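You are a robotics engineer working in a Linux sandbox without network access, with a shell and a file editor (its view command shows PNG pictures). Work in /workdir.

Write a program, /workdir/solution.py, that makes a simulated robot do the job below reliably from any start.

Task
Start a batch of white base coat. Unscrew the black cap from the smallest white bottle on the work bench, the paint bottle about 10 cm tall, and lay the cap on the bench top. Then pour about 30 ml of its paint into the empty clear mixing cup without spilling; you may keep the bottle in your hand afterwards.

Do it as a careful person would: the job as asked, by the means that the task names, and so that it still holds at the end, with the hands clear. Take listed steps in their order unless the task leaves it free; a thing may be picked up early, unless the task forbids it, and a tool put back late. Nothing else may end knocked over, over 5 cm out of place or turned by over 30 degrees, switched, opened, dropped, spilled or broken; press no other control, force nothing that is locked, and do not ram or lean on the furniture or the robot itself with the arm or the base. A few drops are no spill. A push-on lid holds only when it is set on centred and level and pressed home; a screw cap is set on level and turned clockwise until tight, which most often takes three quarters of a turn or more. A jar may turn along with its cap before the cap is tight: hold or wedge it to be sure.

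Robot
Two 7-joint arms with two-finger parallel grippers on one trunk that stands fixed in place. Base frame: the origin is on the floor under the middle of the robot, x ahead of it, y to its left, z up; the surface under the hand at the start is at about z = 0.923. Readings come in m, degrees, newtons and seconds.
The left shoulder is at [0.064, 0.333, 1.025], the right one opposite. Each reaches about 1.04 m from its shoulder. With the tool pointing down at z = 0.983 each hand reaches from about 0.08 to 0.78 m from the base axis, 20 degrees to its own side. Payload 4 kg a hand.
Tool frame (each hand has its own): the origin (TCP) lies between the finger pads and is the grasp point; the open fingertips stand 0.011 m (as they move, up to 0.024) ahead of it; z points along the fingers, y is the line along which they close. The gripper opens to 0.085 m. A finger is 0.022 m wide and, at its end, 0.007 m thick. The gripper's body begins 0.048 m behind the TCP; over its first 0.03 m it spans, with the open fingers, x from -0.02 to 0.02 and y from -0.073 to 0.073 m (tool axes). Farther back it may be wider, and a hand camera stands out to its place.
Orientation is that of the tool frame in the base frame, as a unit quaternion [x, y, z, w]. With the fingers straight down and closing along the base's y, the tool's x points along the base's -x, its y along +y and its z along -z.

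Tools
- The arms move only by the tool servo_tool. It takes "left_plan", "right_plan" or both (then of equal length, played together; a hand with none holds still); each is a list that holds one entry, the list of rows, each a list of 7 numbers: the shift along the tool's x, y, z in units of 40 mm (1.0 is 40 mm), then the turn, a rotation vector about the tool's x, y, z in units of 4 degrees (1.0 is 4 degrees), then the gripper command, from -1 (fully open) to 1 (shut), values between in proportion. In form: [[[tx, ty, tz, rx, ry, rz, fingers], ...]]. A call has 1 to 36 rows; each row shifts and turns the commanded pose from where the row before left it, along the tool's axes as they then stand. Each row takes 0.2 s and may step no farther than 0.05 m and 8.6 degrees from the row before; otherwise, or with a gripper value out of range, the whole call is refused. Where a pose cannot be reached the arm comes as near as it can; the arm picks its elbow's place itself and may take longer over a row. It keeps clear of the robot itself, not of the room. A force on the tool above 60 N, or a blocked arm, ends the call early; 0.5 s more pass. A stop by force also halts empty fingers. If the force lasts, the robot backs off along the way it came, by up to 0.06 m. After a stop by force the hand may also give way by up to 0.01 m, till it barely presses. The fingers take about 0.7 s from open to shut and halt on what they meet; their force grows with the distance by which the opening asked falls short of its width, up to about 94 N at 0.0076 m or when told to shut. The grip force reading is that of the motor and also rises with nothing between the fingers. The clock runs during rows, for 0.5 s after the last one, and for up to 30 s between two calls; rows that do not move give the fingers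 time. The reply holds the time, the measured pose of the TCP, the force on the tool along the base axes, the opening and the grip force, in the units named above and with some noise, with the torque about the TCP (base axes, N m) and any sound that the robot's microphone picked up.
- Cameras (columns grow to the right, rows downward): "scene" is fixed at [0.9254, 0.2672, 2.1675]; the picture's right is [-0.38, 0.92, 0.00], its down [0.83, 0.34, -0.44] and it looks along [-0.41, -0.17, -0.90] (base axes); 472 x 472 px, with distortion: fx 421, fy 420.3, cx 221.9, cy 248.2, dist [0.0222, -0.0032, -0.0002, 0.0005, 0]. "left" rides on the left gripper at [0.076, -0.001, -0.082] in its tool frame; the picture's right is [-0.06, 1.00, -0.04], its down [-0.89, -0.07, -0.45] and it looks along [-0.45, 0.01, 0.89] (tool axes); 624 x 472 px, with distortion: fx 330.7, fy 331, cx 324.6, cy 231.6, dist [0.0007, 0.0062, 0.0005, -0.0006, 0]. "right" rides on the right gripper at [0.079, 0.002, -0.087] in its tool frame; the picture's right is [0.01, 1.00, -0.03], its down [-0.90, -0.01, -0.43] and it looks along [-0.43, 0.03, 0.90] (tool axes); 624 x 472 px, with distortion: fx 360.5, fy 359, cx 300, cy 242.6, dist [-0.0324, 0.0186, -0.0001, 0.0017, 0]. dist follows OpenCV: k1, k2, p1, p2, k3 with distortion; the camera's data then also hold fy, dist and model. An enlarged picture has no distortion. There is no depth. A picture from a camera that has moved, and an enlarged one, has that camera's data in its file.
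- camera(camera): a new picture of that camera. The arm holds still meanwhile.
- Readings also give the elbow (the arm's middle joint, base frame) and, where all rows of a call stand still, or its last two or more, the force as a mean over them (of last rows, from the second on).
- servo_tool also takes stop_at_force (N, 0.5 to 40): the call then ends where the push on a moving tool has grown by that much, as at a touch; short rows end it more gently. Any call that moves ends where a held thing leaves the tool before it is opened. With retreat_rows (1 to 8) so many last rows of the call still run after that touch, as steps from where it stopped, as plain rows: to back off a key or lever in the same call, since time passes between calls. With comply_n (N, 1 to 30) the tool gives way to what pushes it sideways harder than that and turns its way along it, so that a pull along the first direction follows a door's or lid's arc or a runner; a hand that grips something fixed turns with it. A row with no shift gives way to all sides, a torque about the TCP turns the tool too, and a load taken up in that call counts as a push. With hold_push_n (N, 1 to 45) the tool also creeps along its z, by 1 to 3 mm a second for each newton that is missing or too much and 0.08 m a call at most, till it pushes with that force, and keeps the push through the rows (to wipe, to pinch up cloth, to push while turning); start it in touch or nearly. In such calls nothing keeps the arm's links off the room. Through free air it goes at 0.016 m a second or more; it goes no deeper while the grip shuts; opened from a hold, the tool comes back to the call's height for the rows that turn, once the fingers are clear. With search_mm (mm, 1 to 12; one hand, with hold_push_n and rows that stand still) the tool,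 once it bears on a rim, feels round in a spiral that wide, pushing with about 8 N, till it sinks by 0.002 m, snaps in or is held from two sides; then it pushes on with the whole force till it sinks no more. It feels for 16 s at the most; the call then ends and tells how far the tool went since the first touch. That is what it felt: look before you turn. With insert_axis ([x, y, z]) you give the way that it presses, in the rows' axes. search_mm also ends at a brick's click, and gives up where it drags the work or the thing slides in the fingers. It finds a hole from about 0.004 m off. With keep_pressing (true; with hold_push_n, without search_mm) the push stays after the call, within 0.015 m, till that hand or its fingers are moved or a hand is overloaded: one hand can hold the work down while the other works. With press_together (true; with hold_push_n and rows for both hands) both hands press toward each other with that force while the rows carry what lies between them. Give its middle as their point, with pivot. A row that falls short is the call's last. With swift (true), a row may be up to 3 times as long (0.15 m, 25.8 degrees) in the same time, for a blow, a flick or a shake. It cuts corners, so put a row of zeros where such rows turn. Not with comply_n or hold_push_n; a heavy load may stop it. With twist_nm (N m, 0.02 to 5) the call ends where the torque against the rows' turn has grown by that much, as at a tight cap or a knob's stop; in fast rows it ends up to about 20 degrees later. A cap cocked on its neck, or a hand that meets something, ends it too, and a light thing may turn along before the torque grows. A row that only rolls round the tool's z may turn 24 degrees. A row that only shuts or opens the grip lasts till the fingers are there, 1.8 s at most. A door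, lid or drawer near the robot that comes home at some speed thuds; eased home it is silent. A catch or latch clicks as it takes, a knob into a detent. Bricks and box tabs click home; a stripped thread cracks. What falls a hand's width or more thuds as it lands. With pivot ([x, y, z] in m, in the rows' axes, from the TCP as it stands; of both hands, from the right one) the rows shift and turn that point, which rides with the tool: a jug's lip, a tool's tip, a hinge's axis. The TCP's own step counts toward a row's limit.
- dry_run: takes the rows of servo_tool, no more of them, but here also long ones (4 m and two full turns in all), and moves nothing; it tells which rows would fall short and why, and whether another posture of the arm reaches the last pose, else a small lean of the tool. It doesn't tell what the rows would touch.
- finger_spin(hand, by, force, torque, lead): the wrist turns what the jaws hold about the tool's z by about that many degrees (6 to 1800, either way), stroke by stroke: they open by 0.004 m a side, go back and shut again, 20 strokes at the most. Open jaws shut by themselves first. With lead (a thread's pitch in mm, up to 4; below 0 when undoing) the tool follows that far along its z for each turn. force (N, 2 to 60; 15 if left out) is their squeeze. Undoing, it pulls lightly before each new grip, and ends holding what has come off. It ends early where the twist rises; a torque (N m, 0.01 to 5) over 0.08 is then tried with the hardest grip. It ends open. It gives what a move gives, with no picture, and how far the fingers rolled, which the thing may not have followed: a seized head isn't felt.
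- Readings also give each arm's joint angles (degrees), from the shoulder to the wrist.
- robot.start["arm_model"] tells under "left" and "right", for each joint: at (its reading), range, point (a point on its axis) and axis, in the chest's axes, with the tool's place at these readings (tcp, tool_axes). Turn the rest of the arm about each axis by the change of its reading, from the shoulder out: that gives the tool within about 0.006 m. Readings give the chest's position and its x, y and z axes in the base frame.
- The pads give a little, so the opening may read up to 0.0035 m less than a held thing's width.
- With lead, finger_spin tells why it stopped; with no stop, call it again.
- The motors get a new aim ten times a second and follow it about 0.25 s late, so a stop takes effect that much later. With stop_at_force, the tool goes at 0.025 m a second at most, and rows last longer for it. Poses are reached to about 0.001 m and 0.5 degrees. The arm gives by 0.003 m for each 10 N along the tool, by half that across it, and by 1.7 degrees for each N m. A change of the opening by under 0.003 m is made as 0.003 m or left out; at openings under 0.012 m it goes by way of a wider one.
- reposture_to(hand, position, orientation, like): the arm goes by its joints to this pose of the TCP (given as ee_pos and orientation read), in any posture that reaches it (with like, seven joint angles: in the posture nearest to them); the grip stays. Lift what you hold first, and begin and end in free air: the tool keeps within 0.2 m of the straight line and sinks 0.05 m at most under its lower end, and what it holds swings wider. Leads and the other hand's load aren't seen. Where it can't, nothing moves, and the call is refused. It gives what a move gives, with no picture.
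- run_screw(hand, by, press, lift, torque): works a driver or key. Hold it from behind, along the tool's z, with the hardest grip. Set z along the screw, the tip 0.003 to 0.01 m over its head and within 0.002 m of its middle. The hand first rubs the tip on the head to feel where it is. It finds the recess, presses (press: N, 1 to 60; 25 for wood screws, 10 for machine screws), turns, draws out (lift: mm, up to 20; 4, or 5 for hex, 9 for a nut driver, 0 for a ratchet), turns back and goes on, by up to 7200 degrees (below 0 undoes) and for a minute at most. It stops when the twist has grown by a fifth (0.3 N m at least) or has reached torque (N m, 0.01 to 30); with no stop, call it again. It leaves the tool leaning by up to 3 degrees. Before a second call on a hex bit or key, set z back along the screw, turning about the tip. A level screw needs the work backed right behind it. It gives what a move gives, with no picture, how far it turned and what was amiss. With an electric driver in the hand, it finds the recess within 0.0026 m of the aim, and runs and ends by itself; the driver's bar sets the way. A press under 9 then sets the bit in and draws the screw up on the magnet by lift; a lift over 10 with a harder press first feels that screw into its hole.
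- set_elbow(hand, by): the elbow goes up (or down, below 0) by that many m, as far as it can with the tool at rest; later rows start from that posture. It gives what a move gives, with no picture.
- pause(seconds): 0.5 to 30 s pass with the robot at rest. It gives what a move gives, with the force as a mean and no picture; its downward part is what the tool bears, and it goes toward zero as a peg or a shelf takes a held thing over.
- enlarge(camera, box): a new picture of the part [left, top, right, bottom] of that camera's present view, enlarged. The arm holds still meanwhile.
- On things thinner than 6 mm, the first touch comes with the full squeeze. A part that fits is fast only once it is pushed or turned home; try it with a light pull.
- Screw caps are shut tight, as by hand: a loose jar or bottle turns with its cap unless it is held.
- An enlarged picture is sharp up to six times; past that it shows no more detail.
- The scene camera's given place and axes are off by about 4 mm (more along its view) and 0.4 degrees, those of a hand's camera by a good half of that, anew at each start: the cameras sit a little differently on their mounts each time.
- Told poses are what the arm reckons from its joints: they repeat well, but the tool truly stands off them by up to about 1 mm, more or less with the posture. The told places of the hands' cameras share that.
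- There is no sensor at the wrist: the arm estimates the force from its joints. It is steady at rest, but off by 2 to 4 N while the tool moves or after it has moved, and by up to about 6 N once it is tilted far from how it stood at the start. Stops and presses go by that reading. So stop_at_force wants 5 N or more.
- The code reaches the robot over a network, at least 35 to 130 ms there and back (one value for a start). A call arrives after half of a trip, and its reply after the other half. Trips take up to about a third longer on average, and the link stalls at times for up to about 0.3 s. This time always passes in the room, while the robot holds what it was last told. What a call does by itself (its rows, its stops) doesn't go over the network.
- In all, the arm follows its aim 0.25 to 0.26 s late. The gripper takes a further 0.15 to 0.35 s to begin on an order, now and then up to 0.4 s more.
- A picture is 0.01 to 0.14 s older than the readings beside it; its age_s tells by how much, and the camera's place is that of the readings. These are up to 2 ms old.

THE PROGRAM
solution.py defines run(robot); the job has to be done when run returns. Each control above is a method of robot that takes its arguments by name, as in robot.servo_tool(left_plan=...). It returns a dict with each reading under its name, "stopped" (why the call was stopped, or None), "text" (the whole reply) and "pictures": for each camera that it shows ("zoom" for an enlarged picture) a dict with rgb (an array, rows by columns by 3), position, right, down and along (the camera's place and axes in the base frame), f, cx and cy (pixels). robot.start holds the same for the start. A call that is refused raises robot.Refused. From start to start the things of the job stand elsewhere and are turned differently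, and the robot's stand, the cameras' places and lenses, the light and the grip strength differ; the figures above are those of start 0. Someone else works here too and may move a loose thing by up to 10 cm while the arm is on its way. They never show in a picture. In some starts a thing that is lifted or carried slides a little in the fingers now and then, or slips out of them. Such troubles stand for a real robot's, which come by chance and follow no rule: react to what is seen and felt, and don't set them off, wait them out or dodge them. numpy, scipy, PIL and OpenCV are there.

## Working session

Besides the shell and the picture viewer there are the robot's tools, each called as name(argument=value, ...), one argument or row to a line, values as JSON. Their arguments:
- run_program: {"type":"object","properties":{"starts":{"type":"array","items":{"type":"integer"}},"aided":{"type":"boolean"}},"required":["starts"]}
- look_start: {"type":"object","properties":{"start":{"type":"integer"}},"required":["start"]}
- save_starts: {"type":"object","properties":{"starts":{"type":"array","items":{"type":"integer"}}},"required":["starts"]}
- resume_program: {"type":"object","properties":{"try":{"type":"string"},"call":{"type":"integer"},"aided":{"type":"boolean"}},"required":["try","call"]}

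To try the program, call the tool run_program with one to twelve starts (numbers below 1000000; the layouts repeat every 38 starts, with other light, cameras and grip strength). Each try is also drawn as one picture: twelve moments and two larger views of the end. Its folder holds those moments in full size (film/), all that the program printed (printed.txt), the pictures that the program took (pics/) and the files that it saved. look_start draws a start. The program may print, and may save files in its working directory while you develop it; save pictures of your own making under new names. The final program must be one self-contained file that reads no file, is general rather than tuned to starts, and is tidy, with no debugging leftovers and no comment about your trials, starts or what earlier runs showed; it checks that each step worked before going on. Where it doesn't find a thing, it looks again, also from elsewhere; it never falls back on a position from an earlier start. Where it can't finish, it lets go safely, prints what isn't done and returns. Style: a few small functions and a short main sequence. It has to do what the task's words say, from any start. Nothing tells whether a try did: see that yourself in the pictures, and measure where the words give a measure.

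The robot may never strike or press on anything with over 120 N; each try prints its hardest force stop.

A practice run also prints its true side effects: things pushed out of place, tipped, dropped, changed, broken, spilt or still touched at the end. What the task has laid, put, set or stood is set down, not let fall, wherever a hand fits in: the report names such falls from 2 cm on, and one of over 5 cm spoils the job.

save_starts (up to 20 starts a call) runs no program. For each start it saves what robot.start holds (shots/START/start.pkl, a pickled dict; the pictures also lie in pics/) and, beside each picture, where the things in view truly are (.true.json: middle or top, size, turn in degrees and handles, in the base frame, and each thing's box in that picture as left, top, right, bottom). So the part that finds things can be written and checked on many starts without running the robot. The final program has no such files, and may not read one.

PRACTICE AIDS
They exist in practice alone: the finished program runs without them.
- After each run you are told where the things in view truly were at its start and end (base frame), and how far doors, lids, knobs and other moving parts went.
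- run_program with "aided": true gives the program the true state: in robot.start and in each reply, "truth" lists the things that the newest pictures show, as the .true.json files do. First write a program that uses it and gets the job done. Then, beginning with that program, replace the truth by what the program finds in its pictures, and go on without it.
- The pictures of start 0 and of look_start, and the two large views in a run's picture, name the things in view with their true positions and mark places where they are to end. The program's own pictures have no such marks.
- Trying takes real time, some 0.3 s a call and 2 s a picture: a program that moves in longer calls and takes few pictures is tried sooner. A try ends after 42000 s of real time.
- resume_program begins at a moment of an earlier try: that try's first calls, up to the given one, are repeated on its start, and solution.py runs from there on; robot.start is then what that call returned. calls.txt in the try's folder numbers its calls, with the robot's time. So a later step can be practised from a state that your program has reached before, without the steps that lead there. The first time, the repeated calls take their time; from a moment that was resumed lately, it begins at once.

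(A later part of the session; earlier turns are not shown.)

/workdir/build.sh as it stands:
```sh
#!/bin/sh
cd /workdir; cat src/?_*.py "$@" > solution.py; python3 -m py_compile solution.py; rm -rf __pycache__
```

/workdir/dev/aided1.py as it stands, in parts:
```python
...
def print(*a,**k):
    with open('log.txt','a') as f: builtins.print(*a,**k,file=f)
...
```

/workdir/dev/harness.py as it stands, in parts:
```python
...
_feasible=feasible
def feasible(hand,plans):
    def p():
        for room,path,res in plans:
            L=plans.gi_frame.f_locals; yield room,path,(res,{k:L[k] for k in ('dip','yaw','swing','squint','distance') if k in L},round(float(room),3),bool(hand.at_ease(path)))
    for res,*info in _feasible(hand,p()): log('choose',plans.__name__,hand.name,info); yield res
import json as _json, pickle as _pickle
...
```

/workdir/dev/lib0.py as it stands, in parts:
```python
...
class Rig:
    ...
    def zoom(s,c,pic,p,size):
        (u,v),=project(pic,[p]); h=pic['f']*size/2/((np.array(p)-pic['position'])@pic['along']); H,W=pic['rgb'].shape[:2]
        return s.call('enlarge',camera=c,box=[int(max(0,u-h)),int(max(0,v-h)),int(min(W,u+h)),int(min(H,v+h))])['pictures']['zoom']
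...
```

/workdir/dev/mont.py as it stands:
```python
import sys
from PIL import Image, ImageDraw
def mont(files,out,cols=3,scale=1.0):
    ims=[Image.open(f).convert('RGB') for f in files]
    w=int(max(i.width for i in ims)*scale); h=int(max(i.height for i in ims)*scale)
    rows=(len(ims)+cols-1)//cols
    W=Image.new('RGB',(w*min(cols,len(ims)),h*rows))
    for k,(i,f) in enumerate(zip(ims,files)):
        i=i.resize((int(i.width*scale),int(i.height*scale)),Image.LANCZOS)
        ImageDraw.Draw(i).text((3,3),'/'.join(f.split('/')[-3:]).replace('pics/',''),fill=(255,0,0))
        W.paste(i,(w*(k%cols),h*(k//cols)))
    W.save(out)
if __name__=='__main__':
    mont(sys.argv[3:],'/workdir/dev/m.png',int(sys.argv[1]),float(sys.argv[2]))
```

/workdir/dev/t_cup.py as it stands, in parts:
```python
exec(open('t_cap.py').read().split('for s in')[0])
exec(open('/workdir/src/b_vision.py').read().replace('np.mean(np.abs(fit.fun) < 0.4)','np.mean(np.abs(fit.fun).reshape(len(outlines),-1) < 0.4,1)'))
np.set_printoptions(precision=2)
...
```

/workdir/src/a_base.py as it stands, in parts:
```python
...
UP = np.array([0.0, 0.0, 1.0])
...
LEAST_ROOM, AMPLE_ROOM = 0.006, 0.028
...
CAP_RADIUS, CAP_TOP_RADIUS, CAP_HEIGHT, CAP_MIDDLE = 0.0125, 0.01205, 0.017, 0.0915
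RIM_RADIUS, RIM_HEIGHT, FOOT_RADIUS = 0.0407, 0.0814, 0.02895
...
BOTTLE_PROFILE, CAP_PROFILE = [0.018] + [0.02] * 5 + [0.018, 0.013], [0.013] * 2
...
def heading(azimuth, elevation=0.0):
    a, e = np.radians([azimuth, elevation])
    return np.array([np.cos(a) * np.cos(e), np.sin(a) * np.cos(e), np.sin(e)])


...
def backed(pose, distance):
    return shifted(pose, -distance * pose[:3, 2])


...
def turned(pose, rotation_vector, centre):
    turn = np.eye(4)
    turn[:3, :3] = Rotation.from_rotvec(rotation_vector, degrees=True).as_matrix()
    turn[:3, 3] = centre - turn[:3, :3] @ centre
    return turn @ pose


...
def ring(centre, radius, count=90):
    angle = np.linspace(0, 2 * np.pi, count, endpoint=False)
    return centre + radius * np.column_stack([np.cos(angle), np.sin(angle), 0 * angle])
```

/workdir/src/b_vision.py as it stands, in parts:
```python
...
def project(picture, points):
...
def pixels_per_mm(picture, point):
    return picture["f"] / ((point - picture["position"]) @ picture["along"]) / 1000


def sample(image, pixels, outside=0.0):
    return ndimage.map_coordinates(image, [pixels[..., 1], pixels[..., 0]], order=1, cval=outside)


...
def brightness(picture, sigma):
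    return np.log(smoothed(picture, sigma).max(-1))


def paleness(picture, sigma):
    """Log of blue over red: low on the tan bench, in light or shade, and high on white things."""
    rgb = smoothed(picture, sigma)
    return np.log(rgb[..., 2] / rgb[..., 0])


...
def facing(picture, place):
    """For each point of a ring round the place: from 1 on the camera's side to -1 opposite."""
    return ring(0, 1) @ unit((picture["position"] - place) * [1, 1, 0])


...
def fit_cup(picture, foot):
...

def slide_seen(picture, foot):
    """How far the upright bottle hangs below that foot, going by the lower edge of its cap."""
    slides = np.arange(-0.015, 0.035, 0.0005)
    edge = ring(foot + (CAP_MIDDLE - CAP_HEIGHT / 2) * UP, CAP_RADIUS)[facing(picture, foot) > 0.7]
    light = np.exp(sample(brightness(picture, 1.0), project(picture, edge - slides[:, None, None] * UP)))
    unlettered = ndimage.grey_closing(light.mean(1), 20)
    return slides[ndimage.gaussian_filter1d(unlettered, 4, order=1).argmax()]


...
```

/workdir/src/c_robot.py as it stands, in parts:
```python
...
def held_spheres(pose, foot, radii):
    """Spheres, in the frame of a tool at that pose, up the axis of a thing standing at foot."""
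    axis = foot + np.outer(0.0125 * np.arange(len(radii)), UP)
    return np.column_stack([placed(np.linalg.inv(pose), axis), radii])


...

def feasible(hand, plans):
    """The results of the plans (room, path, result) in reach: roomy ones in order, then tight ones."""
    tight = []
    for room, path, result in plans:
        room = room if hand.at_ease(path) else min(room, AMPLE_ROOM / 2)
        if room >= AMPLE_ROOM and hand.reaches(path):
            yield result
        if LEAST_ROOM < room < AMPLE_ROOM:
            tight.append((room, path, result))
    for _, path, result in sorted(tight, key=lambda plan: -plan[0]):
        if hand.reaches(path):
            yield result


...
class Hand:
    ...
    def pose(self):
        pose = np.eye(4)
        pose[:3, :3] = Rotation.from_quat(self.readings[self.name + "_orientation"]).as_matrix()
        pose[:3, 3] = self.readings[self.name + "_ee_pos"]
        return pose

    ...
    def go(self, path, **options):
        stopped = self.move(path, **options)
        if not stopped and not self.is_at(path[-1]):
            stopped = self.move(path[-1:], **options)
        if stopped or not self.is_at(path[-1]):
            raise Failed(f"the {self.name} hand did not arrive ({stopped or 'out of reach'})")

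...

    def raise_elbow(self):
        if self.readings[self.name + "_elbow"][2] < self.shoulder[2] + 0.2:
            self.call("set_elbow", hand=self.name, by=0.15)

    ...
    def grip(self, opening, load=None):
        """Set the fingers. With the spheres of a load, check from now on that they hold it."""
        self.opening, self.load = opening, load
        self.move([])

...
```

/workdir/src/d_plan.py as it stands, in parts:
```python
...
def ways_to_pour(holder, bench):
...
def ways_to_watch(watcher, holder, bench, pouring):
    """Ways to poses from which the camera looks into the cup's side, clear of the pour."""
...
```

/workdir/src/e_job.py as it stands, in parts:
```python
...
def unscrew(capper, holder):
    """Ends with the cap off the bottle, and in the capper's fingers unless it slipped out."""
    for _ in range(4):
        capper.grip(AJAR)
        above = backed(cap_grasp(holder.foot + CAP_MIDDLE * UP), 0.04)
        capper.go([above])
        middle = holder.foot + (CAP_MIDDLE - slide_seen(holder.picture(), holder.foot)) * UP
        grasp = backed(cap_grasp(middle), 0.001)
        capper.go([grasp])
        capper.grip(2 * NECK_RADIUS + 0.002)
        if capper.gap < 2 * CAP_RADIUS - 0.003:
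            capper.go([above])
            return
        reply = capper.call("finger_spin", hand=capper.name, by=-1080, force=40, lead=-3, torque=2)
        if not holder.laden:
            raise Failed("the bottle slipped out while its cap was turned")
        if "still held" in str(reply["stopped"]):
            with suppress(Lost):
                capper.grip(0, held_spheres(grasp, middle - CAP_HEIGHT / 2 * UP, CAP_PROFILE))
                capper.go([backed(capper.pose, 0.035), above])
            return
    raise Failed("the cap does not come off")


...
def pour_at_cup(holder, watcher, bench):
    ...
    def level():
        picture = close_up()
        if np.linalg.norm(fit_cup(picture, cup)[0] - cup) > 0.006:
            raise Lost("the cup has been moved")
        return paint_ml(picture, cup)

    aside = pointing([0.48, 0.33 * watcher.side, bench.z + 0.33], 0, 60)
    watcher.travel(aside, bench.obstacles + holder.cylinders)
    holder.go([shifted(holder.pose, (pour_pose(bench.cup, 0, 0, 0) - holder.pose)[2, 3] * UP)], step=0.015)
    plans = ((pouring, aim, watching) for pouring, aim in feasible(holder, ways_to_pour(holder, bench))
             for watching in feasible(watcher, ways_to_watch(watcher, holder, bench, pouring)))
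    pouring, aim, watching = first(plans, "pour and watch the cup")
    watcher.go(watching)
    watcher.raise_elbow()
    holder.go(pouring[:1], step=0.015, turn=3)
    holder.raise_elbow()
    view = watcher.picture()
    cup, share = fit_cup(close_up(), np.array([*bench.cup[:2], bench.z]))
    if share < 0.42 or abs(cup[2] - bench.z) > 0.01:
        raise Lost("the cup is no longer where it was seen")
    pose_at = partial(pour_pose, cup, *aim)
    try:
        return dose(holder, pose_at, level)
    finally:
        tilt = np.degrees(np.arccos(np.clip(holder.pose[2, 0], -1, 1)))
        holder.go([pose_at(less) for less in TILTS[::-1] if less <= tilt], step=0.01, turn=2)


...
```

run_program(
  starts=[2,14,13,9],
  aided=true,
)

```text
start 2: the program ran to its end; ended at 358 s after 224 calls; force stops 0; side effects: none; picture: runs/011_start2/film.png
truly, at the start (base frame, m): white paint bottle middle [0.636, 0.061, 0.969], turned 167.0 degrees; work bench top top [0.699, 0.154, 0.92], turned -93.0 degrees; mixing cup middle [0.808, -0.044, 0.961], turned 149.0 degrees; bottle cap middle [0.656, 0.165, 1.079], turned -100.0 degrees; bottle cap middle [0.636, 0.061, 1.012], turned 167.0 degrees; gloss clear bottle middle [0.656, 0.165, 1.003], turned -100.0 degrees; paper slip middle [0.641, -0.103, 0.923], its own corners [[0.615, -0.091, 0.922], [0.646, -0.132, 0.922], [0.668, -0.115, 0.922], [0.637, -0.074, 0.922]], 100% lying open; cup lid middle [0.641, -0.103, 0.923], turned -93.0 degrees; bottle cap middle [0.669, 0.385, 1.116], turned -103.0 degrees; nitrile glove middle [0.665, -0.261, 0.931]; reducer bottle middle [0.669, 0.385, 1.022], turned -103.0 degrees
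truly, at the end (base frame, m): white paint bottle middle [0.792, -0.036, 1.229], turned 38.0 degrees; work bench top top [0.699, 0.154, 0.92], turned -93.0 degrees; mixing cup middle [0.808, -0.044, 0.961], turned 149.0 degrees; gloss clear bottle middle [0.656, 0.165, 1.003], turned -100.0 degrees; paper slip middle [0.641, -0.103, 0.923], its own corners [[0.615, -0.091, 0.922], [0.646, -0.132, 0.922], [0.668, -0.115, 0.922], [0.637, -0.074, 0.922]], 100% lying open; cup lid middle [0.641, -0.103, 0.923], turned -93.0 degrees; bottle cap middle [0.656, 0.165, 1.079], turned -100.0 degrees; nitrile glove middle [0.665, -0.261, 0.931]; reducer bottle middle [0.669, 0.385, 1.022], turned -103.0 degrees; nitrile glove middle [0.861, -0.255, 0.932]; bottle cap middle [0.669, 0.385, 1.116], turned -103.0 degrees; bottle cap middle [0.76, 0.417, 1.012], turned -118.0 degrees; candy paint bottle middle [0.76, 0.417, 0.969], turned -118.0 degrees; cotton swab middle [0.946, 0.313, 0.922], turned -25.0 degrees
Looking again: the cup has been moved.
Looking again: the cup has been moved.
Not done: pour the paint; the cup has been moved.

start 14: the program ran to its end; ended at 114 s after 46 calls; force stops 0; side effects: none; picture: runs/011_start14/film.png
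truly, at the start (base frame, m): white paint bottle middle [0.484, 0.157, 0.96], turned -4.0 degrees; work bench top top [0.595, -0.103, 0.912], turned 96.0 degrees; mixing cup middle [0.78, -0.119, 0.953], turned -142.0 degrees; bottle cap middle [0.484, 0.157, 1.004], turned -4.0 degrees; bottle cap middle [0.632, -0.131, 1.071], turned 144.0 degrees; nitrile glove middle [0.368, 0.273, 0.923]; gloss clear bottle middle [0.632, -0.131, 0.995], turned 144.0 degrees; cotton swab middle [0.452, -0.301, 0.914], turned 115.0 degrees; masking film roll middle [0.305, 0.422, 0.92], turned 164.0 degrees; bottle cap middle [0.656, -0.342, 1.108], turned 95.0 degrees; nitrile glove middle [0.559, 0.312, 0.923]; paper slip middle [0.609, 0.159, 0.915], its own corners [[0.638, 0.152, 0.914], [0.6, 0.187, 0.914], [0.581, 0.167, 0.914], [0.618, 0.131, 0.914]], 100% lying open; cup lid middle [0.609, 0.159, 0.915], turned 96.0 degrees; bottle cap middle [0.582, -0.397, 1.004], turned 136.0 degrees; reducer bottle middle [0.656, -0.342, 1.013], turned 95.0 degrees
truly, at the end (base frame, m): white paint bottle middle [0.421, 0.06, 1.071], turned -52.0 degrees; work bench top top [0.595, -0.103, 0.912], turned 96.0 degrees; mixing cup middle [0.78, -0.119, 0.953], turned -142.0 degrees; bottle cap middle [0.417, 0.058, 1.153], turned 14.0 degrees; paper slip middle [0.609, 0.159, 0.915], its own corners [[0.638, 0.152, 0.914], [0.6, 0.187, 0.914], [0.581, 0.167, 0.914], [0.618, 0.131, 0.914]], 100% lying open; nitrile glove middle [0.368, 0.273, 0.923]; cup lid middle [0.609, 0.159, 0.915], turned 96.0 degrees; bottle cap middle [0.632, -0.131, 1.071], turned 144.0 degrees; gloss clear bottle middle [0.632, -0.131, 0.995], turned 144.0 degrees; nitrile glove middle [0.559,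 0.312, 0.923]; cotton swab middle [0.452, -0.301, 0.914], turned 115.0 degrees; masking film roll middle [0.305, 0.422, 0.92], turned 164.0 degrees
Not done: unscrew the cap, lay the cap on the bench, pour the paint; the right hand did not arrive (out of reach).

start 13: the program ran to its end; ended at 110 s after 46 calls; force stops 0; side effects: none; picture: runs/011_start13/film.png
truly, at the start (base frame, m): white paint bottle middle [0.75, -0.106, 0.959], turned 180.0 degrees; work bench top top [0.927, 0.164, 0.911], turned -87.0 degrees; mixing cup middle [0.719, 0.087, 0.952], turned 146.0 degrees
truly, at the end (base frame, m): white paint bottle middle [0.501, -0.081, 1.088], turned 161.0 degrees; work bench top top [0.927, 0.164, 0.911], turned -87.0 degrees; mixing cup middle [0.719, 0.087, 0.952], turned 146.0 degrees; bottle cap middle [0.498, -0.082, 1.171], turned -150.0 degrees; paper slip middle [0.897, -0.097, 0.914], its own corners [[0.869, -0.088, 0.913], [0.905, -0.126, 0.913], [0.925, -0.106, 0.913], [0.89, -0.068, 0.913]], 100% lying open; cup lid middle [0.897, -0.097, 0.914], turned -87.0 degrees
Not done: unscrew the cap, lay the cap on the bench, pour the paint; the right hand did not arrive (out of reach).

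start 9: the program ran to its end; ended at 115 s after 46 calls; force stops 0; side effects: none; picture: runs/011_start9/film.png
truly, at the start (base frame, m): white paint bottle middle [0.416, -0.096, 0.974], turned -45.0 degrees; work bench top top [0.57, 0.159, 0.925], turned -87.0 degrees; mixing cup middle [0.298, 0.012, 0.966], turned -9.0 degrees; bottle cap middle [0.416, -0.096, 1.017], turned -45.0 degrees; bottle cap middle [0.543, 0.174, 1.084], turned -47.0 degrees; gloss clear bottle middle [0.543, 0.174, 1.008], turned -47.0 degrees; bottle cap middle [0.53, 0.401, 1.121], turned -57.0 degrees; paper slip middle [0.541, -0.102, 0.928], its own corners [[0.513, -0.093, 0.927], [0.548, -0.131, 0.927], [0.569, -0.111, 0.927], [0.533, -0.074, 0.927]], 100% lying open; cup lid middle [0.541, -0.102, 0.928], turned -87.0 degrees; nitrile glove middle [0.582, -0.257, 0.936]; reducer bottle middle [0.53, 0.401, 1.027], turned -57.0 degrees; bottle cap middle [0.606, 0.429, 1.017], turned -68.0 degrees
truly, at the end (base frame, m): white paint bottle middle [0.381, -0.02, 1.092], turned -79.0 degrees; work bench top top [0.57, 0.159, 0.925], turned -87.0 degrees; mixing cup middle [0.298, 0.012, 0.966], turned -9.0 degrees; bottle cap middle [0.378, -0.019, 1.175], turned -5.0 degrees; paper slip middle [0.541, -0.102, 0.928], its own corners [[0.513, -0.093, 0.927], [0.548, -0.131, 0.927], [0.569, -0.111, 0.927], [0.533, -0.074, 0.927]], 100% lying open; cup lid middle [0.541, -0.102, 0.928], turned -87.0 degrees; bottle cap middle [0.543, 0.174, 1.084], turned -47.0 degrees; gloss clear bottle middle [0.543, 0.174, 1.008], turned -47.0 degrees; nitrile glove middle [0.582, -0.257, 0.936]; bottle cap middle [0.53, 0.401, 1.121], turned -57.0 degrees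; reducer bottle middle [0.53, 0.401, 1.027], turned -57.0 degrees
Not done: unscrew the cap, lay the cap on the bench, pour the paint; the right hand did not arrive (out of reach).
```

```bash
cd /workdir/runs && grep -v truth 011_start9/log.txt | tail -12; grep -v truth 011_start2/log.txt | grep -v servo_tool | cut -c1-170 | sed -n 1,75p
```

```text
77.4     servo_tool right [ 0.3753 -0.0195  1.1516] tilt 74.5 gap 0.0484 [ 39  11 -18  77  16  84 -57] elbow 1.4379 
77.4 hand_over None
78.4     servo_tool right [ 0.3752 -0.0195  1.1516] tilt 74.5 gap 0.0484 [ 39  11 -18  77  16  84 -57] elbow 1.4379 
79.8     servo_tool right [ 0.3801 -0.0199  1.1906] tilt 90.2 gap 0.0484 [ 34  21 -17  55   6 105 -48] elbow 1.419 
79.8 slide_seen -0.0014999999999999875
81.1     servo_tool right [ 0.3797 -0.0187  1.1505] tilt 90.2 gap 0.0484 [ 33  20 -17  64   6  97 -49] elbow 1.4211 
83.0     servo_tool right [ 0.3797 -0.0194  1.1517] tilt 90.0 gap 0.0241 [ 33  20 -17  64   6  97 -49] elbow 1.4219 
111.1     finger_spin right [ 0.382  -0.0188  1.1611] tilt 90.4 gap 0.0241 [ 11  29 -64  61  27 103 175] elbow 1.394 it has come off its thread and is still held
112.1     servo_tool right [ 0.382  -0.0188  1.1611] tilt 90.4 gap 0.0241 [ 11  29 -64  61  27 103 175] elbow 1.394 
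113.9     servo_tool right [ 0.3795 -0.0195  1.1932] tilt 90.7 gap 0.0241 [ 11  40 -93  54  48 118 176] elbow 1.35 
114.8     servo_tool right [ 0.3788 -0.0191  1.1921] tilt 91.2 gap 0.0241 [ 10  40 -94  55  47 117 176] elbow 1.3499 
114.8 unscrew RAISED Failed('the right hand did not arrive (out of reach)')
11.0     reposture_to right [ 0.3402 -0.1298  1.3002] tilt 65.0 gap 0.0853 [ 26  -8 -14  71   8  93 -21] elbow 1.4412 
22.1     reposture_to left [0.3399 0.13   1.3006] tilt 65.0 gap 0.0853 [ 29  -8 -12  71   8  93 -21] elbow 1.4407 
22.9 camera_error [ 0.0012 -0.0016 -0.0014]
31.2 camera_error [0.0025 0.0019 0.0031]
38.6 capped_things [[0.672, 0.386, 1.152], [0.657, 0.167, 1.12], [0.684, 0.404, 1.096], [0.755, 0.417, 1.048], [0.636, 0.061, 1.032], [0.773, 0.433, 1.0]]
38.6 bottle [0.6385 0.0613 0.9165]
38.6 cup [ 0.81   -0.044   0.9165]
38.6 meeting_place [0.5   0.06  1.138]
38.6 meeting_place [ 0.48  -0.02   1.138]
53.5     reposture_to right [ 0.3806 -0.2601  1.2799] tilt 0.1 gap 0.0853 [ -68   32  -56   92  124 -105  -70] elbow 1.383 
53.5 meeting_place [0.5   0.06  1.138]
53.5 choose ways_to_take left [{'dip': 60, 'yaw': 60}, 0.037, True]
57.7 fit_cap (array([0.6351, 0.0605, 1.013 ]), 1.0)
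59.1 fit_cap (array([0.6358, 0.0607, 1.0117]), 1.0)
60.1 close_in (array([0.6358, 0.0607, 1.0117]), 60)
69.4 slide_seen 0.00650000000000002
74.8 hand_over None
77.8 slide_seen -0.001999999999999988
123.5     finger_spin left [0.4997 0.0604 1.1658] tilt 89.9 gap 0.0244 [  37   30   12   44   -6  106 -158] elbow 1.3871 it has come off its thread and is still held
130.9 unscrew None
133.7 choose ways_to_set_down left [{'yaw': -30}, 0.05, True]
141.3 set_down [0.4998 0.0599 0.9202]
141.3 fit_cap (array([0.4993, 0.0605, 0.9285]), 0.9888888888888889)
148.1 choose ways_to_pour right [{'yaw': 0, 'swing': 50}, 0.02, True]
148.1 choose ways_to_watch left [{'yaw': -20, 'squint': 0, 'distance': 0.31}, 0.009, True]
160.7 fit_cup (array([ 0.8078, -0.0431,  0.9188]), 0.8166666666666667)
160.7 fit_cup (array([ 0.8079, -0.0431,  0.9188]), 0.8277777777777777)
160.7 paint_ml 0.0
174.0 fit_cup (array([ 0.8082, -0.043 ,  0.9183]), 0.5444444444444444)
174.0 paint_ml 0.0
177.4 fit_cup (array([ 0.8091, -0.0432,  0.9175]), 0.5388888888888889)
177.4 paint_ml 0.0
180.7 fit_cup (array([ 0.8087, -0.0431,  0.9179]), 0.5388888888888889)
180.7 paint_ml 0.0
184.1 fit_cup (array([ 0.8075, -0.0429,  0.9189]), 0.5388888888888889)
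184.1 paint_ml 0.0
187.4 fit_cup (array([ 0.808 , -0.043 ,  0.9186]), 0.5)
187.4 paint_ml 0.0
190.6 fit_cup (array([ 0.8072, -0.0428,  0.9194]), 0.4)
190.6 paint_ml 0.0
193.9 fit_cup (array([ 0.8031, -0.042 ,  0.9254]), 0.3111111111111111)
219.4     reposture_to left [ 0.36   -0.0197  1.2705] tilt 65.0 gap 0.0848 [ 42   8 -20  62  17  90 -34] elbow 1.4419 
227.7 cup [ 0.808  -0.044   0.9132]
231.6 choose ways_to_pour right [{'yaw': -20, 'swing': 50}, 0.017, True]
231.6 choose ways_to_watch left [{'yaw': -5, 'squint': 0, 'distance': 0.31}, 0.007, True]
248.1 fit_cup (array([ 0.8081, -0.0432,  0.9187]), 0.4388888888888889)
248.1 fit_cup (array([ 0.8085, -0.0434,  0.9185]), 0.46111111111111114)
248.1 paint_ml 10.45724323123931
260.8 fit_cup (array([ 0.8077, -0.0429,  0.9245]), 0.46111111111111114)
260.8 paint_ml 10.743438256873544
265.0 fit_cup (array([ 0.8085, -0.0432,  0.9236]), 0.4166666666666667)
265.0 paint_ml 10.45724323123931
268.4 fit_cup (array([ 0.808 , -0.043 ,  0.9242]), 0.4888888888888889)
268.4 paint_ml 10.743438256873544
271.6 fit_cup (array([ 0.8108, -0.0446,  0.9215]), 0.37777777777777777)
271.6 paint_ml 10.743438256873544
274.9 fit_cup (array([ 0.8079, -0.0428,  0.9243]), 0.4444444444444444)
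274.9 paint_ml 10.743438256873544
278.4 fit_cup (array([ 0.807 , -0.0425,  0.9251]), 0.46111111111111114)
304.5     reposture_to left [ 0.3596 -0.0199  1.2706] tilt 65.0 gap 0.0848 [ 39   8 -25  62  18  90 -35] elbow 1.4421 
312.6 cup [ 0.808  -0.044   0.9132]
316.6 choose ways_to_pour right [{'yaw': -20, 'swing': 50}, 0.017, True]
316.6 choose ways_to_watch left [{'yaw': -5, 'squint': 0, 'distance': 0.31}, 0.007, True]
332.5 fit_cup (array([ 0.8087, -0.0433,  0.9185]), 0.45555555555555555)
332.5 fit_cup (array([ 0.8084, -0.0432,  0.9186]), 0.4388888888888889)
332.5 paint_ml 9.886689587589242
345.4 fit_cup (array([ 0.8082, -0.0429,  0.924 ]), 0.4444444444444444)
345.4 paint_ml 9.459039139172438
348.6 fit_cup (array([ 0.8065, -0.0423,  0.9256]), 0.4888888888888889)
```

```bash
cd /workdir && ls runs/011_start2/pics | grep png | tr '\n' ' '; z=$(ls runs/011_start2/pics/*zoom.png); set -- $z; python3 dev/mont.py 3 0.6 $1 $3 $8 $9 ${10} ${12}
```

```text
000_left.png 000_right.png 000_scene.png 010_left.png 012_left.png 015_left.png 017_left.png 019_right.png 022_right.png 024_right.png 026_right.png 031_left.png 034_left.png 041_right.png 049_right.png 064_left.png 093_left.png 094_zoom.png 095_zoom.png 101_zoom.png 104_zoom.png 108_zoom.png 111_zoom.png 114_zoom.png 118_zoom.png 121_zoom.png 133_left.png 135_left.png 138_left.png 140_left.png 168_left.png 169_zoom.png 170_zoom.png 176_zoom.png 179_zoom.png 182_zoom.png 186_zoom.png 189_zoom.png 192_zoom.png 204_left.png 206_left.png 208_left.png 210_left.png 238_left.png 239_zoom.png 240_zoom.png 246_zoom.png 249_zoom.png 
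```

View /workdir/dev/m.png

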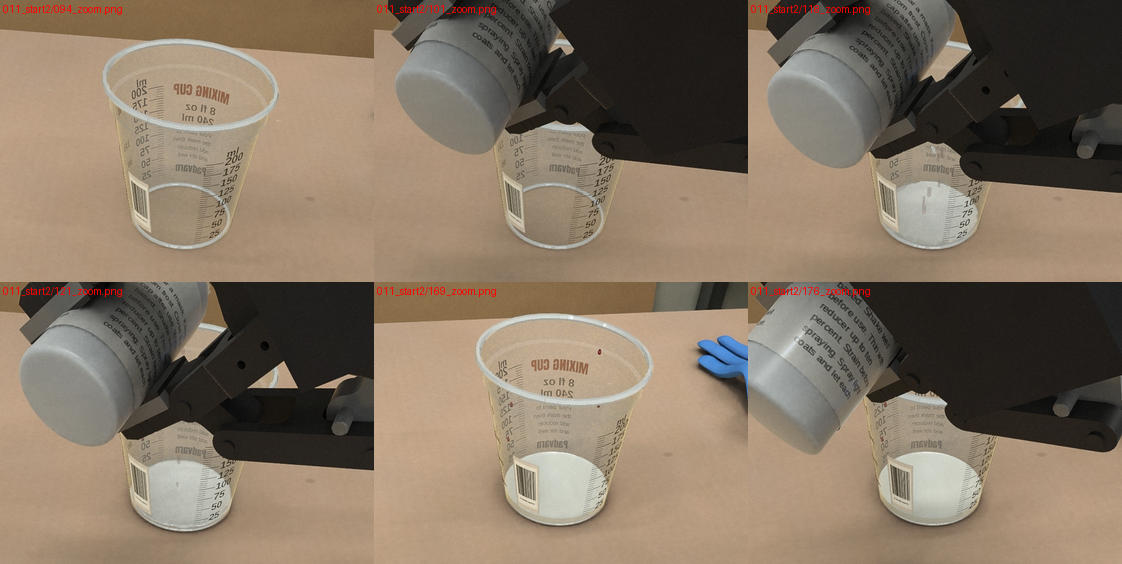

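```bash
cd /workdir && cat dev/pre.py dev/pic.py | head -30; cat > dev/t_stay.py <<'E'
exec(open('dev/pre.py').read())
import glob,json,sys
sys.path.insert(0,'dev')
from PIL import Image
def load(f):
    j=json.load(open(f[:-4]+'.json')); return j
f=sorted(glob.glob('runs/011_start2/pics/*zoom.png'))[0]
print(load(f))
for d in sorted(glob.glob('runs/00[67]*')): print(d,len(glob.glob(d+'/pics/*zoom.png')),end='; ')
E
python3 dev/t_stay.py; ls dev
```

```text
import sys,glob,json,time,pickle
exec(''.join(open(f).read() for f in sorted(glob.glob('/workdir/src/?_*.py'))))
import json, numpy as np
from PIL import Image
def load(path):
    d=json.load(open(path.replace('.png','.json')))
    for k in ('position','right','down','along','dist'):
        if k in d: d[k]=np.array(d[k],float)
    d['rgb']=np.array(Image.open(path).convert('RGB')); d['path']=path; return d
{'position': [0.575, -0.0151, 1.1176], 'right': [-0.0857, -0.9928, 0.0837], 'down': [-0.8101, 0.0205, -0.586], 'along': [0.58, -0.118, -0.806], 'f': 811.8, 'cx': 330.4, 'cy': 559.2, 'age_s': 0.046}
runs/006_start1 19; runs/006_start2 1; runs/006_start3 20; runs/007_start10 19; runs/007_start11 19; runs/007_start12 18; runs/007_start13 19; runs/007_start14 1; runs/007_start15 15; runs/007_start4 18; runs/007_start5 17; runs/007_start6 17; runs/007_start7 18; runs/007_start8 18; runs/007_start9 15; a_base_old.py
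aided1.py
b_vision_old.py
cal.py
e1.py
e2.py
e3.py
e4.py
harness.py
kin.py
lib0.py
lib1.py
m.png
m0.png
m1.png
mont.py
pic.py
pre.py
sv.py
sv2.py
t_cap.py
t_cap2.py
t_cap3.py
t_cup.py
t_fing.py
t_plan.py
t_plan2.py
t_plan3.py
t_plan4.py
t_stay.py
t_sv.py
truth.py
```

```bash
cd /workdir && cat > dev/t_stay.py <<'E'
exec(open('dev/pre.py').read())
sys.path.insert(0,'dev')
from pic import load
def cup_pattern(picture, foot):
    scale = pixels_per_mm(picture, foot)
    detail = brightness(picture, 0.7 * scale) - brightness(picture, 2 * scale)
    wall = [ring(foot + h * UP, FOOT_RADIUS)[facing(picture, foot) > 0] for h in np.arange(-0.005, 0.03, 0.001)]
    return sample(detail, project(picture, np.vstack(wall)))
def foot_step(picture, foot):
    pale = paleness(picture, 0.5 * pixels_per_mm(picture, foot))
    edge, around = (sample(pale, project(picture, ring(foot + 0.001*UP, r))) for r in (FOOT_RADIUS, FOOT_RADIUS + 0.006))
    return np.median((edge-around)[facing(picture, foot) > 0.3])
for d in sorted(glob.glob('runs/00[67]*'))+['runs/011_start2']:
    fs=sorted(glob.glob(d+'/pics/*zoom.png'))
    if len(fs)<5: continue
    if '011' in d: fs=fs[:9]
    n=int(d.split('start')[1])
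    T=[t for g in glob.glob(f'shots/{n}/pics/*.true.json') for t in (lambda j: j if isinstance(j,list) else j['things'])(json.load(open(g))) if t['name']=='mixing cup']
    if not T: print(d,'no truth'); continue
    foot=np.array(T[0]['centre'])-0.041*UP
    P=[load(f) for f in fs]; foot,sh=fit_cup(P[0],foot)
    ref=cup_pattern(P[0],foot)
    c=[np.corrcoef(ref,cup_pattern(p,foot))[0,1] for p in P]
    m=[np.corrcoef(ref,cup_pattern(p,foot+r*heading(a)))[0,1] for p in (P[1],P[-1]) for a in range(0,360,45) for r in (0.008,0.02,0.05)]
    s=[foot_step(p,foot) for p in P]
    ms=[foot_step(p,foot+r*heading(a)) for p in (P[1],P[-1]) for a in range(0,360,45) for r in (0.008,0.02,0.05)]
    print(d,'corr min %.2f moved max %.2f | step first %.3f min %.3f moved max %.3f'%(min(c),np.nanmax(m),s[0],min(s),max(ms)))
E
python3 dev/t_stay.py 2>&1 | tail -20
```

```text
numpy/lib/_function_base_impl.py:3065: RuntimeWarning: invalid value encountered in divide
  c /= stddev[:, None]
numpy/lib/_function_base_impl.py:3066: RuntimeWarning: invalid value encountered in divide
  c /= stddev[None, :]
/workdir/dev/t_stay.py:27: RuntimeWarning: All-NaN axis encountered
  print(d,'corr min %.2f moved max %.2f | step first %.3f min %.3f moved max %.3f'%(min(c),np.nanmax(m),s[0],min(s),max(ms)))
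runs/006_start1 corr min nan moved max nan | step first 0.000 min -0.000 moved max 0.144
runs/006_start3 corr min nan moved max nan | step first 0.000 min -0.012 moved max 0.005
runs/007_start10 corr min nan moved max nan | step first 0.000 min -0.005 moved max 0.122
runs/007_start11 corr min nan moved max nan | step first 0.000 min -0.007 moved max 0.149
runs/007_start12 corr min nan moved max nan | step first 0.000 min -0.003 moved max 0.012
runs/007_start13 corr min nan moved max nan | step first 0.000 min -0.003 moved max 0.123
runs/007_start15 corr min nan moved max nan | step first 0.000 min -0.012 moved max 0.077
runs/007_start4 corr min nan moved max nan | step first 0.000 min -0.005 moved max 0.012
runs/007_start5 corr min nan moved max nan | step first 0.000 min -0.005 moved max 0.104
runs/007_start6 corr min nan moved max nan | step first 0.000 min -0.002 moved max 0.231
runs/007_start7 corr min nan moved max nan | step first 0.000 min 0.000 moved max 0.040
runs/007_start8 corr min nan moved max nan | step first 0.000 min -0.007 moved max 0.300
runs/007_start9 corr min nan moved max nan | step first 0.000 min -0.000 moved max 0.004
runs/011_start2 corr min 0.83 moved max 0.18 | step first 0.287 min 0.245 moved max 0.046
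```

```bash
cd /workdir && sed -i "s/    if '011' in d: fs=fs\[:9\]/    fs=fs[:9] if '011' in d else fs[1:]/" dev/t_stay.py && python3 dev/t_stay.py 2>&1 | tail -14
```

```text
runs/006_start1 corr min 0.58 moved max 0.25 | step first 0.317 min 0.200 moved max 0.140
runs/006_start3 corr min 0.53 moved max 0.19 | step first 0.348 min 0.227 moved max 0.138
runs/007_start10 corr min 0.70 moved max 0.17 | step first 0.336 min 0.223 moved max 0.151
runs/007_start11 corr min 0.50 moved max 0.15 | step first 0.248 min 0.135 moved max 0.080
runs/007_start12 corr min 0.61 moved max 0.19 | step first 0.324 min 0.233 moved max 0.143
runs/007_start13 corr min 0.49 moved max 0.27 | step first 0.301 min 0.196 moved max 0.142
runs/007_start15 corr min 0.52 moved max 0.20 | step first 0.383 min 0.293 moved max 0.049
runs/007_start4 corr min 0.46 moved max 0.18 | step first 0.296 min 0.180 moved max 0.136
runs/007_start5 corr min 0.50 moved max 0.14 | step first 0.314 min 0.207 moved max 0.122
runs/007_start6 corr min 0.54 moved max 0.20 | step first 0.300 min 0.157 moved max 0.121
runs/007_start7 corr min 0.28 moved max 0.24 | step first 0.425 min 0.373 moved max 0.053
runs/007_start8 corr min 0.65 moved max 0.20 | step first 0.390 min 0.326 moved max 0.140
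runs/007_start9 corr min 0.76 moved max 0.30 | step first 0.317 min 0.240 moved max 0.160
runs/011_start2 corr min 0.83 moved max 0.18 | step first 0.287 min 0.245 moved max 0.046
```

```bash
cd /workdir && sed -i "s/    c=\[np.corrcoef(ref,cup_pattern(p,foot))\[0,1\] for p in P\]/    c=[np.corrcoef(cup_pattern(q,foot),cup_pattern(p,foot))[0,1] for p,q in zip(P,P[1:])]/" dev/t_stay.py && python3 dev/t_stay.py 2>&1 | tail -14 | cut -c1-50
```

```text
runs/006_start1 corr min 0.63 moved max 0.25 | ste
runs/006_start3 corr min 0.46 moved max 0.19 | ste
runs/007_start10 corr min 0.76 moved max 0.17 | st
runs/007_start11 corr min 0.70 moved max 0.15 | st
runs/007_start12 corr min 0.62 moved max 0.19 | st
runs/007_start13 corr min 0.52 moved max 0.27 | st
runs/007_start15 corr min 0.68 moved max 0.20 | st
runs/007_start4 corr min 0.63 moved max 0.18 | ste
runs/007_start5 corr min 0.60 moved max 0.14 | ste
runs/007_start6 corr min 0.64 moved max 0.20 | ste
runs/007_start7 corr min 0.59 moved max 0.24 | ste
runs/007_start8 corr min 0.69 moved max 0.20 | ste
runs/007_start9 corr min 0.79 moved max 0.30 | ste
runs/011_start2 corr min 0.88 moved max 0.18 | ste
```

```bash
cd /workdir && python3 - <<'E'
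import re
def sub(f,a,b):
    s=open(f).read(); assert s.count(a)==1,(f,a,s.count(a)); open(f,'w').write(s.replace(a,b))
sub('src/b_vision.py','''def slide_seen(''','''def cup_print(picture, foot):
    """The fine pattern on the near, lower wall of the cup, which tells whether it has moved."""
    scale = pixels_per_mm(picture, foot)
    detail = brightness(picture, 0.7 * scale) - brightness(picture, 2 * scale)
    wall = ring(foot, FOOT_RADIUS)[facing(picture, foot) > 0] + np.arange(-0.005, 0.03, 0.001)[:, None, None] * UP
    return sample(detail, project(picture, wall)).ravel()


def slide_seen(''')
sub('src/c_robot.py','''    def raise_elbow(self):''','''    def unwind(self):
        """Roll the wrist back to the middle of its range."""
        roll = self.readings[self.name + "_joint angles"][-1] * self.pose[:3, 2]
        self.go([turned(self.pose, part * roll, self.pose[:3, 3]) for part in (0.5, 1)], turn=8)

    def raise_elbow(self):''')
sub('src/c_robot.py','def feasible(hand, plans):','def feasible(hand, plans, least_room=LEAST_ROOM):')
sub('src/c_robot.py','if LEAST_ROOM < room < AMPLE_ROOM:','if least_room < room < AMPLE_ROOM:')
sub('src/e_job.py','''        if "still held" in str(reply["stopped"]):
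            with suppress(Lost):
                capper.grip(0, held_spheres(grasp, middle - CAP_HEIGHT / 2 * UP, CAP_PROFILE))
                capper.go([backed(capper.pose, 0.035), above])
            return
''','''        is_off = "still held" in str(reply["stopped"])
        with suppress(Lost):
            if is_off:
                capper.grip(0, held_spheres(grasp, middle - CAP_HEIGHT / 2 * UP, CAP_PROFILE))
            capper.go([backed(capper.pose, 0.035)])
            capper.unwind()
        if is_off:
            return
''')
sub('src/e_job.py','''        if np.linalg.norm(fit_cup(picture, cup)[0] - cup) > 0.006:
''','''        prints.append(cup_print(picture, cup))
        if np.min(np.corrcoef(prints[-2:])) < 0.35:
''')
sub('src/e_job.py','''    plans = ((pouring, aim, watching) for pouring, aim in feasible(holder, ways_to_pour(holder, bench))
             for watching in feasible(watcher, ways_to_watch(watcher, holder, bench, pouring)))
''','''    plans = ((pouring, aim, watching) for room in (0.017, LEAST_ROOM)
             for pouring, aim in feasible(holder, ways_to_pour(holder, bench), room)
             for watching in feasible(watcher, ways_to_watch(watcher, holder, bench, pouring), room))
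''')
sub('src/e_job.py','''    pose_at = partial(pour_pose, cup, *aim)
''','''    pose_at, prints = partial(pour_pose, cup, *aim), []
''')
sub('dev/harness.py','def feasible(hand,plans):','def feasible(hand,plans,*a):')
sub('dev/harness.py','_feasible(hand,p())','_feasible(hand,p(),*a)')
E
./build.sh dev/harness.py; grep -n "finger_spin" runs/011_start9/calls.txt | cut -c1-400
```

```text
43:43 111.1 s finger_spin
```

run_program(
  starts=[2,14,13,9],
  aided=true,
)

```text
start 2: the program ran to its end; ended at 130 s after 47 calls; force stops 0; side effects: none; picture: runs/012_start2/film.png
truly, at the start (base frame, m): white paint bottle middle [0.636, 0.061, 0.969], turned 167.0 degrees; work bench top top [0.699, 0.154, 0.92], turned -93.0 degrees; mixing cup middle [0.808, -0.044, 0.961], turned 149.0 degrees; bottle cap middle [0.656, 0.165, 1.079], turned -100.0 degrees; bottle cap middle [0.636, 0.061, 1.012], turned 167.0 degrees; gloss clear bottle middle [0.656, 0.165, 1.003], turned -100.0 degrees; paper slip middle [0.641, -0.103, 0.923], its own corners [[0.615, -0.091, 0.922], [0.646, -0.132, 0.922], [0.668, -0.115, 0.922], [0.637, -0.074, 0.922]], 100% lying open; cup lid middle [0.641, -0.103, 0.923], turned -93.0 degrees; bottle cap middle [0.669, 0.385, 1.116], turned -103.0 degrees; nitrile glove middle [0.665, -0.261, 0.931]; reducer bottle middle [0.669, 0.385, 1.022], turned -103.0 degrees
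truly, at the end (base frame, m): white paint bottle middle [0.5, 0.061, 1.098], turned 132.0 degrees; work bench top top [0.699, 0.154, 0.92], turned -93.0 degrees; mixing cup middle [0.808, -0.044, 0.961], turned 149.0 degrees; bottle cap middle [0.498, 0.063, 1.184], turned -68.0 degrees; bottle cap middle [0.656, 0.165, 1.079], turned -100.0 degrees; gloss clear bottle middle [0.656, 0.165, 1.003], turned -100.0 degrees; paper slip middle [0.641, -0.103, 0.923], its own corners [[0.615, -0.091, 0.922], [0.646, -0.132, 0.922], [0.668, -0.115, 0.922], [0.637, -0.074, 0.922]], 100% lying open; cup lid middle [0.641, -0.103, 0.923], turned -93.0 degrees; bottle cap middle [0.669, 0.385, 1.116], turned -103.0 degrees; reducer bottle middle [0.669, 0.385, 1.022], turned -103.0 degrees; nitrile glove middle [0.665, -0.261, 0.931]; bottle cap middle [0.76, 0.417, 1.012], turned -118.0 degrees
Not done: unscrew the cap, lay the cap on the bench, pour the paint; the left hand did not arrive (out of reach).

start 14: the program ran to its end; ended at 233 s after 117 calls; force stops 0; side effects: none; picture: runs/012_start14/film.png
truly, at the start (base frame, m): white paint bottle middle [0.484, 0.157, 0.96], turned -4.0 degrees; work bench top top [0.595, -0.103, 0.912], turned 96.0 degrees; mixing cup middle [0.78, -0.119, 0.953], turned -142.0 degrees; bottle cap middle [0.484, 0.157, 1.004], turned -4.0 degrees; bottle cap middle [0.632, -0.131, 1.071], turned 144.0 degrees; nitrile glove middle [0.368, 0.273, 0.923]; gloss clear bottle middle [0.632, -0.131, 0.995], turned 144.0 degrees; cotton swab middle [0.452, -0.301, 0.914], turned 115.0 degrees; masking film roll middle [0.305, 0.422, 0.92], turned 164.0 degrees; bottle cap middle [0.656, -0.342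, 1.108], turned 95.0 degrees; nitrile glove middle [0.559, 0.312, 0.923]; paper slip middle [0.609, 0.159, 0.915], its own corners [[0.638, 0.152, 0.914], [0.6, 0.187, 0.914], [0.581, 0.167, 0.914], [0.618, 0.131, 0.914]], 100% lying open; cup lid middle [0.609, 0.159, 0.915], turned 96.0 degrees; bottle cap middle [0.582, -0.397, 1.004], turned 136.0 degrees; reducer bottle middle [0.656, -0.342, 1.013], turned 95.0 degrees
truly, at the end (base frame, m): white paint bottle middle [0.785, -0.109, 1.237], turned -26.0 degrees; work bench top top [0.595, -0.103, 0.912], turned 96.0 degrees; mixing cup middle [0.78, -0.119, 0.953], turned -142.0 degrees; bottle cap middle [0.656, -0.342, 1.108], turned 95.0 degrees; bottle cap middle [0.582, -0.397, 1.004], turned 136.0 degrees; reducer bottle middle [0.656, -0.342, 1.013], turned 95.0 degrees; candy paint bottle middle [0.582, -0.397, 0.96], turned 136.0 degrees; cotton swab middle [0.452, -0.301, 0.914], turned 115.0 degrees; bottle cap middle [0.632, -0.131, 1.071], turned 144.0 degrees; gloss clear bottle middle [0.632, -0.131, 0.995], turned 144.0 degrees; sanding pad middle [0.632, -0.469, 0.914], turned -169.0 degrees; paper towel middle [0.424, -0.494, 0.923], its own corners [[0.531, -0.535, 0.919], [0.479, -0.403, 0.916], [0.316, -0.448, 0.912], [0.373, -0.589, 0.912]], 82% lying open; right glasses arm middle [0.433, -0.593, 0.918], turned to -0.0 degrees (shut 84.0, open 0.0); reading glasses middle [0.452, -0.68, 0.926], turned 54.0 degrees; light towel middle [0.697, -0.689, 0.919], its own corners [[0.863, -0.749, 0.914], [0.7, -0.544, 0.914], [0.518, -0.637, 0.914], [0.665, -0.841, 0.924]], 52% lying open; bottle cap middle [0.42, 0.059, 0.92], turned 169.0 degrees
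truly, parts that move: right glasses arm turns from 84 (shut) to 0 (open) degrees: -0 at the start, -0 to -0 on the way, -0 at the end
Done: the cap lies on the bench and the cup holds 31 ml.

start 13: the program ran to its end; ended at 212 s after 111 calls; force stops 0; side effects: none; picture: runs/012_start13/film.png
truly, at the start (base frame, m): white paint bottle middle [0.75, -0.106, 0.959], turned 180.0 degrees; work bench top top [0.927, 0.164, 0.911], turned -87.0 degrees; mixing cup middle [0.719, 0.087, 0.952], turned 146.0 degrees
truly, at the end (base frame, m): white paint bottle middle [0.719, 0.095, 1.246], turned 171.0 degrees; work bench top top [0.927, 0.164, 0.911], turned -87.0 degrees; mixing cup middle [0.719, 0.087, 0.952], turned 146.0 degrees; bottle cap middle [0.659, -0.08, 0.919], turned 54.0 degrees; paper slip middle [0.897, -0.097, 0.914], its own corners [[0.869, -0.088, 0.913], [0.905, -0.126, 0.913], [0.925, -0.106, 0.913], [0.89, -0.068, 0.913]], 100% lying open; cup lid middle [0.897, -0.097, 0.914], turned -87.0 degrees; bottle cap middle [0.899, 0.185, 1.07], turned -101.0 degrees; gloss clear bottle middle [0.899, 0.185, 0.994], turned -101.0 degrees; nitrile glove middle [0.938, -0.252, 0.922]; bottle cap middle [0.899, 0.396, 1.107], turned -141.0 degrees; reducer bottle middle [0.899, 0.396, 1.012], turned -141.0 degrees
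Done: the cap lies on the bench and the cup holds 29 ml.

start 9: the program ran to its end; ended at 219 s after 108 calls; force stops 0; side effects: none; picture: runs/012_start9/film.png
truly, at the start (base frame, m): white paint bottle middle [0.416, -0.096, 0.974], turned -45.0 degrees; work bench top top [0.57, 0.159, 0.925], turned -87.0 degrees; mixing cup middle [0.298, 0.012, 0.966], turned -9.0 degrees; bottle cap middle [0.416, -0.096, 1.017], turned -45.0 degrees; bottle cap middle [0.543, 0.174, 1.084], turned -47.0 degrees; gloss clear bottle middle [0.543, 0.174, 1.008], turned -47.0 degrees; bottle cap middle [0.53, 0.401, 1.121], turned -57.0 degrees; paper slip middle [0.541, -0.102, 0.928], its own corners [[0.513, -0.093, 0.927], [0.548, -0.131, 0.927], [0.569, -0.111, 0.927], [0.533, -0.074, 0.927]], 100% lying open; cup lid middle [0.541, -0.102, 0.928], turned -87.0 degrees; nitrile glove middle [0.582, -0.257, 0.936]; reducer bottle middle [0.53, 0.401, 1.027], turned -57.0 degrees; bottle cap middle [0.606, 0.429, 1.017], turned -68.0 degrees
truly, at the end (base frame, m): white paint bottle middle [0.302, 0.02, 1.26], turned -104.0 degrees; work bench top top [0.57, 0.159, 0.925], turned -87.0 degrees; mixing cup middle [0.298, 0.012, 0.966], turned -9.0 degrees; bottle cap middle [0.419, 0.0, 0.934], turned 143.0 degrees; paper slip middle [0.541, -0.102, 0.928], its own corners [[0.513, -0.093, 0.927], [0.548, -0.131, 0.927], [0.569, -0.111, 0.927], [0.533, -0.074, 0.927]], 100% lying open; cup lid middle [0.541, -0.102, 0.928], turned -87.0 degrees; nitrile glove middle [0.582, -0.257, 0.936]; bottle cap middle [0.543, 0.174, 1.084], turned -47.0 degrees; gloss clear bottle middle [0.543, 0.174, 1.008], turned -47.0 degrees;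 tracing pad middle [0.572, -0.535, 0.959], turned -79.0 degrees; plastic bag middle [0.352, -0.62, 0.959]; wrapped panel pack middle [0.57, -0.53, 0.941], turned -81.0 degrees; sketch pad middle [0.579, -0.544, 0.97], turned -81.0 degrees
Done: the cap lies on the bench and the cup holds 29 ml.
```

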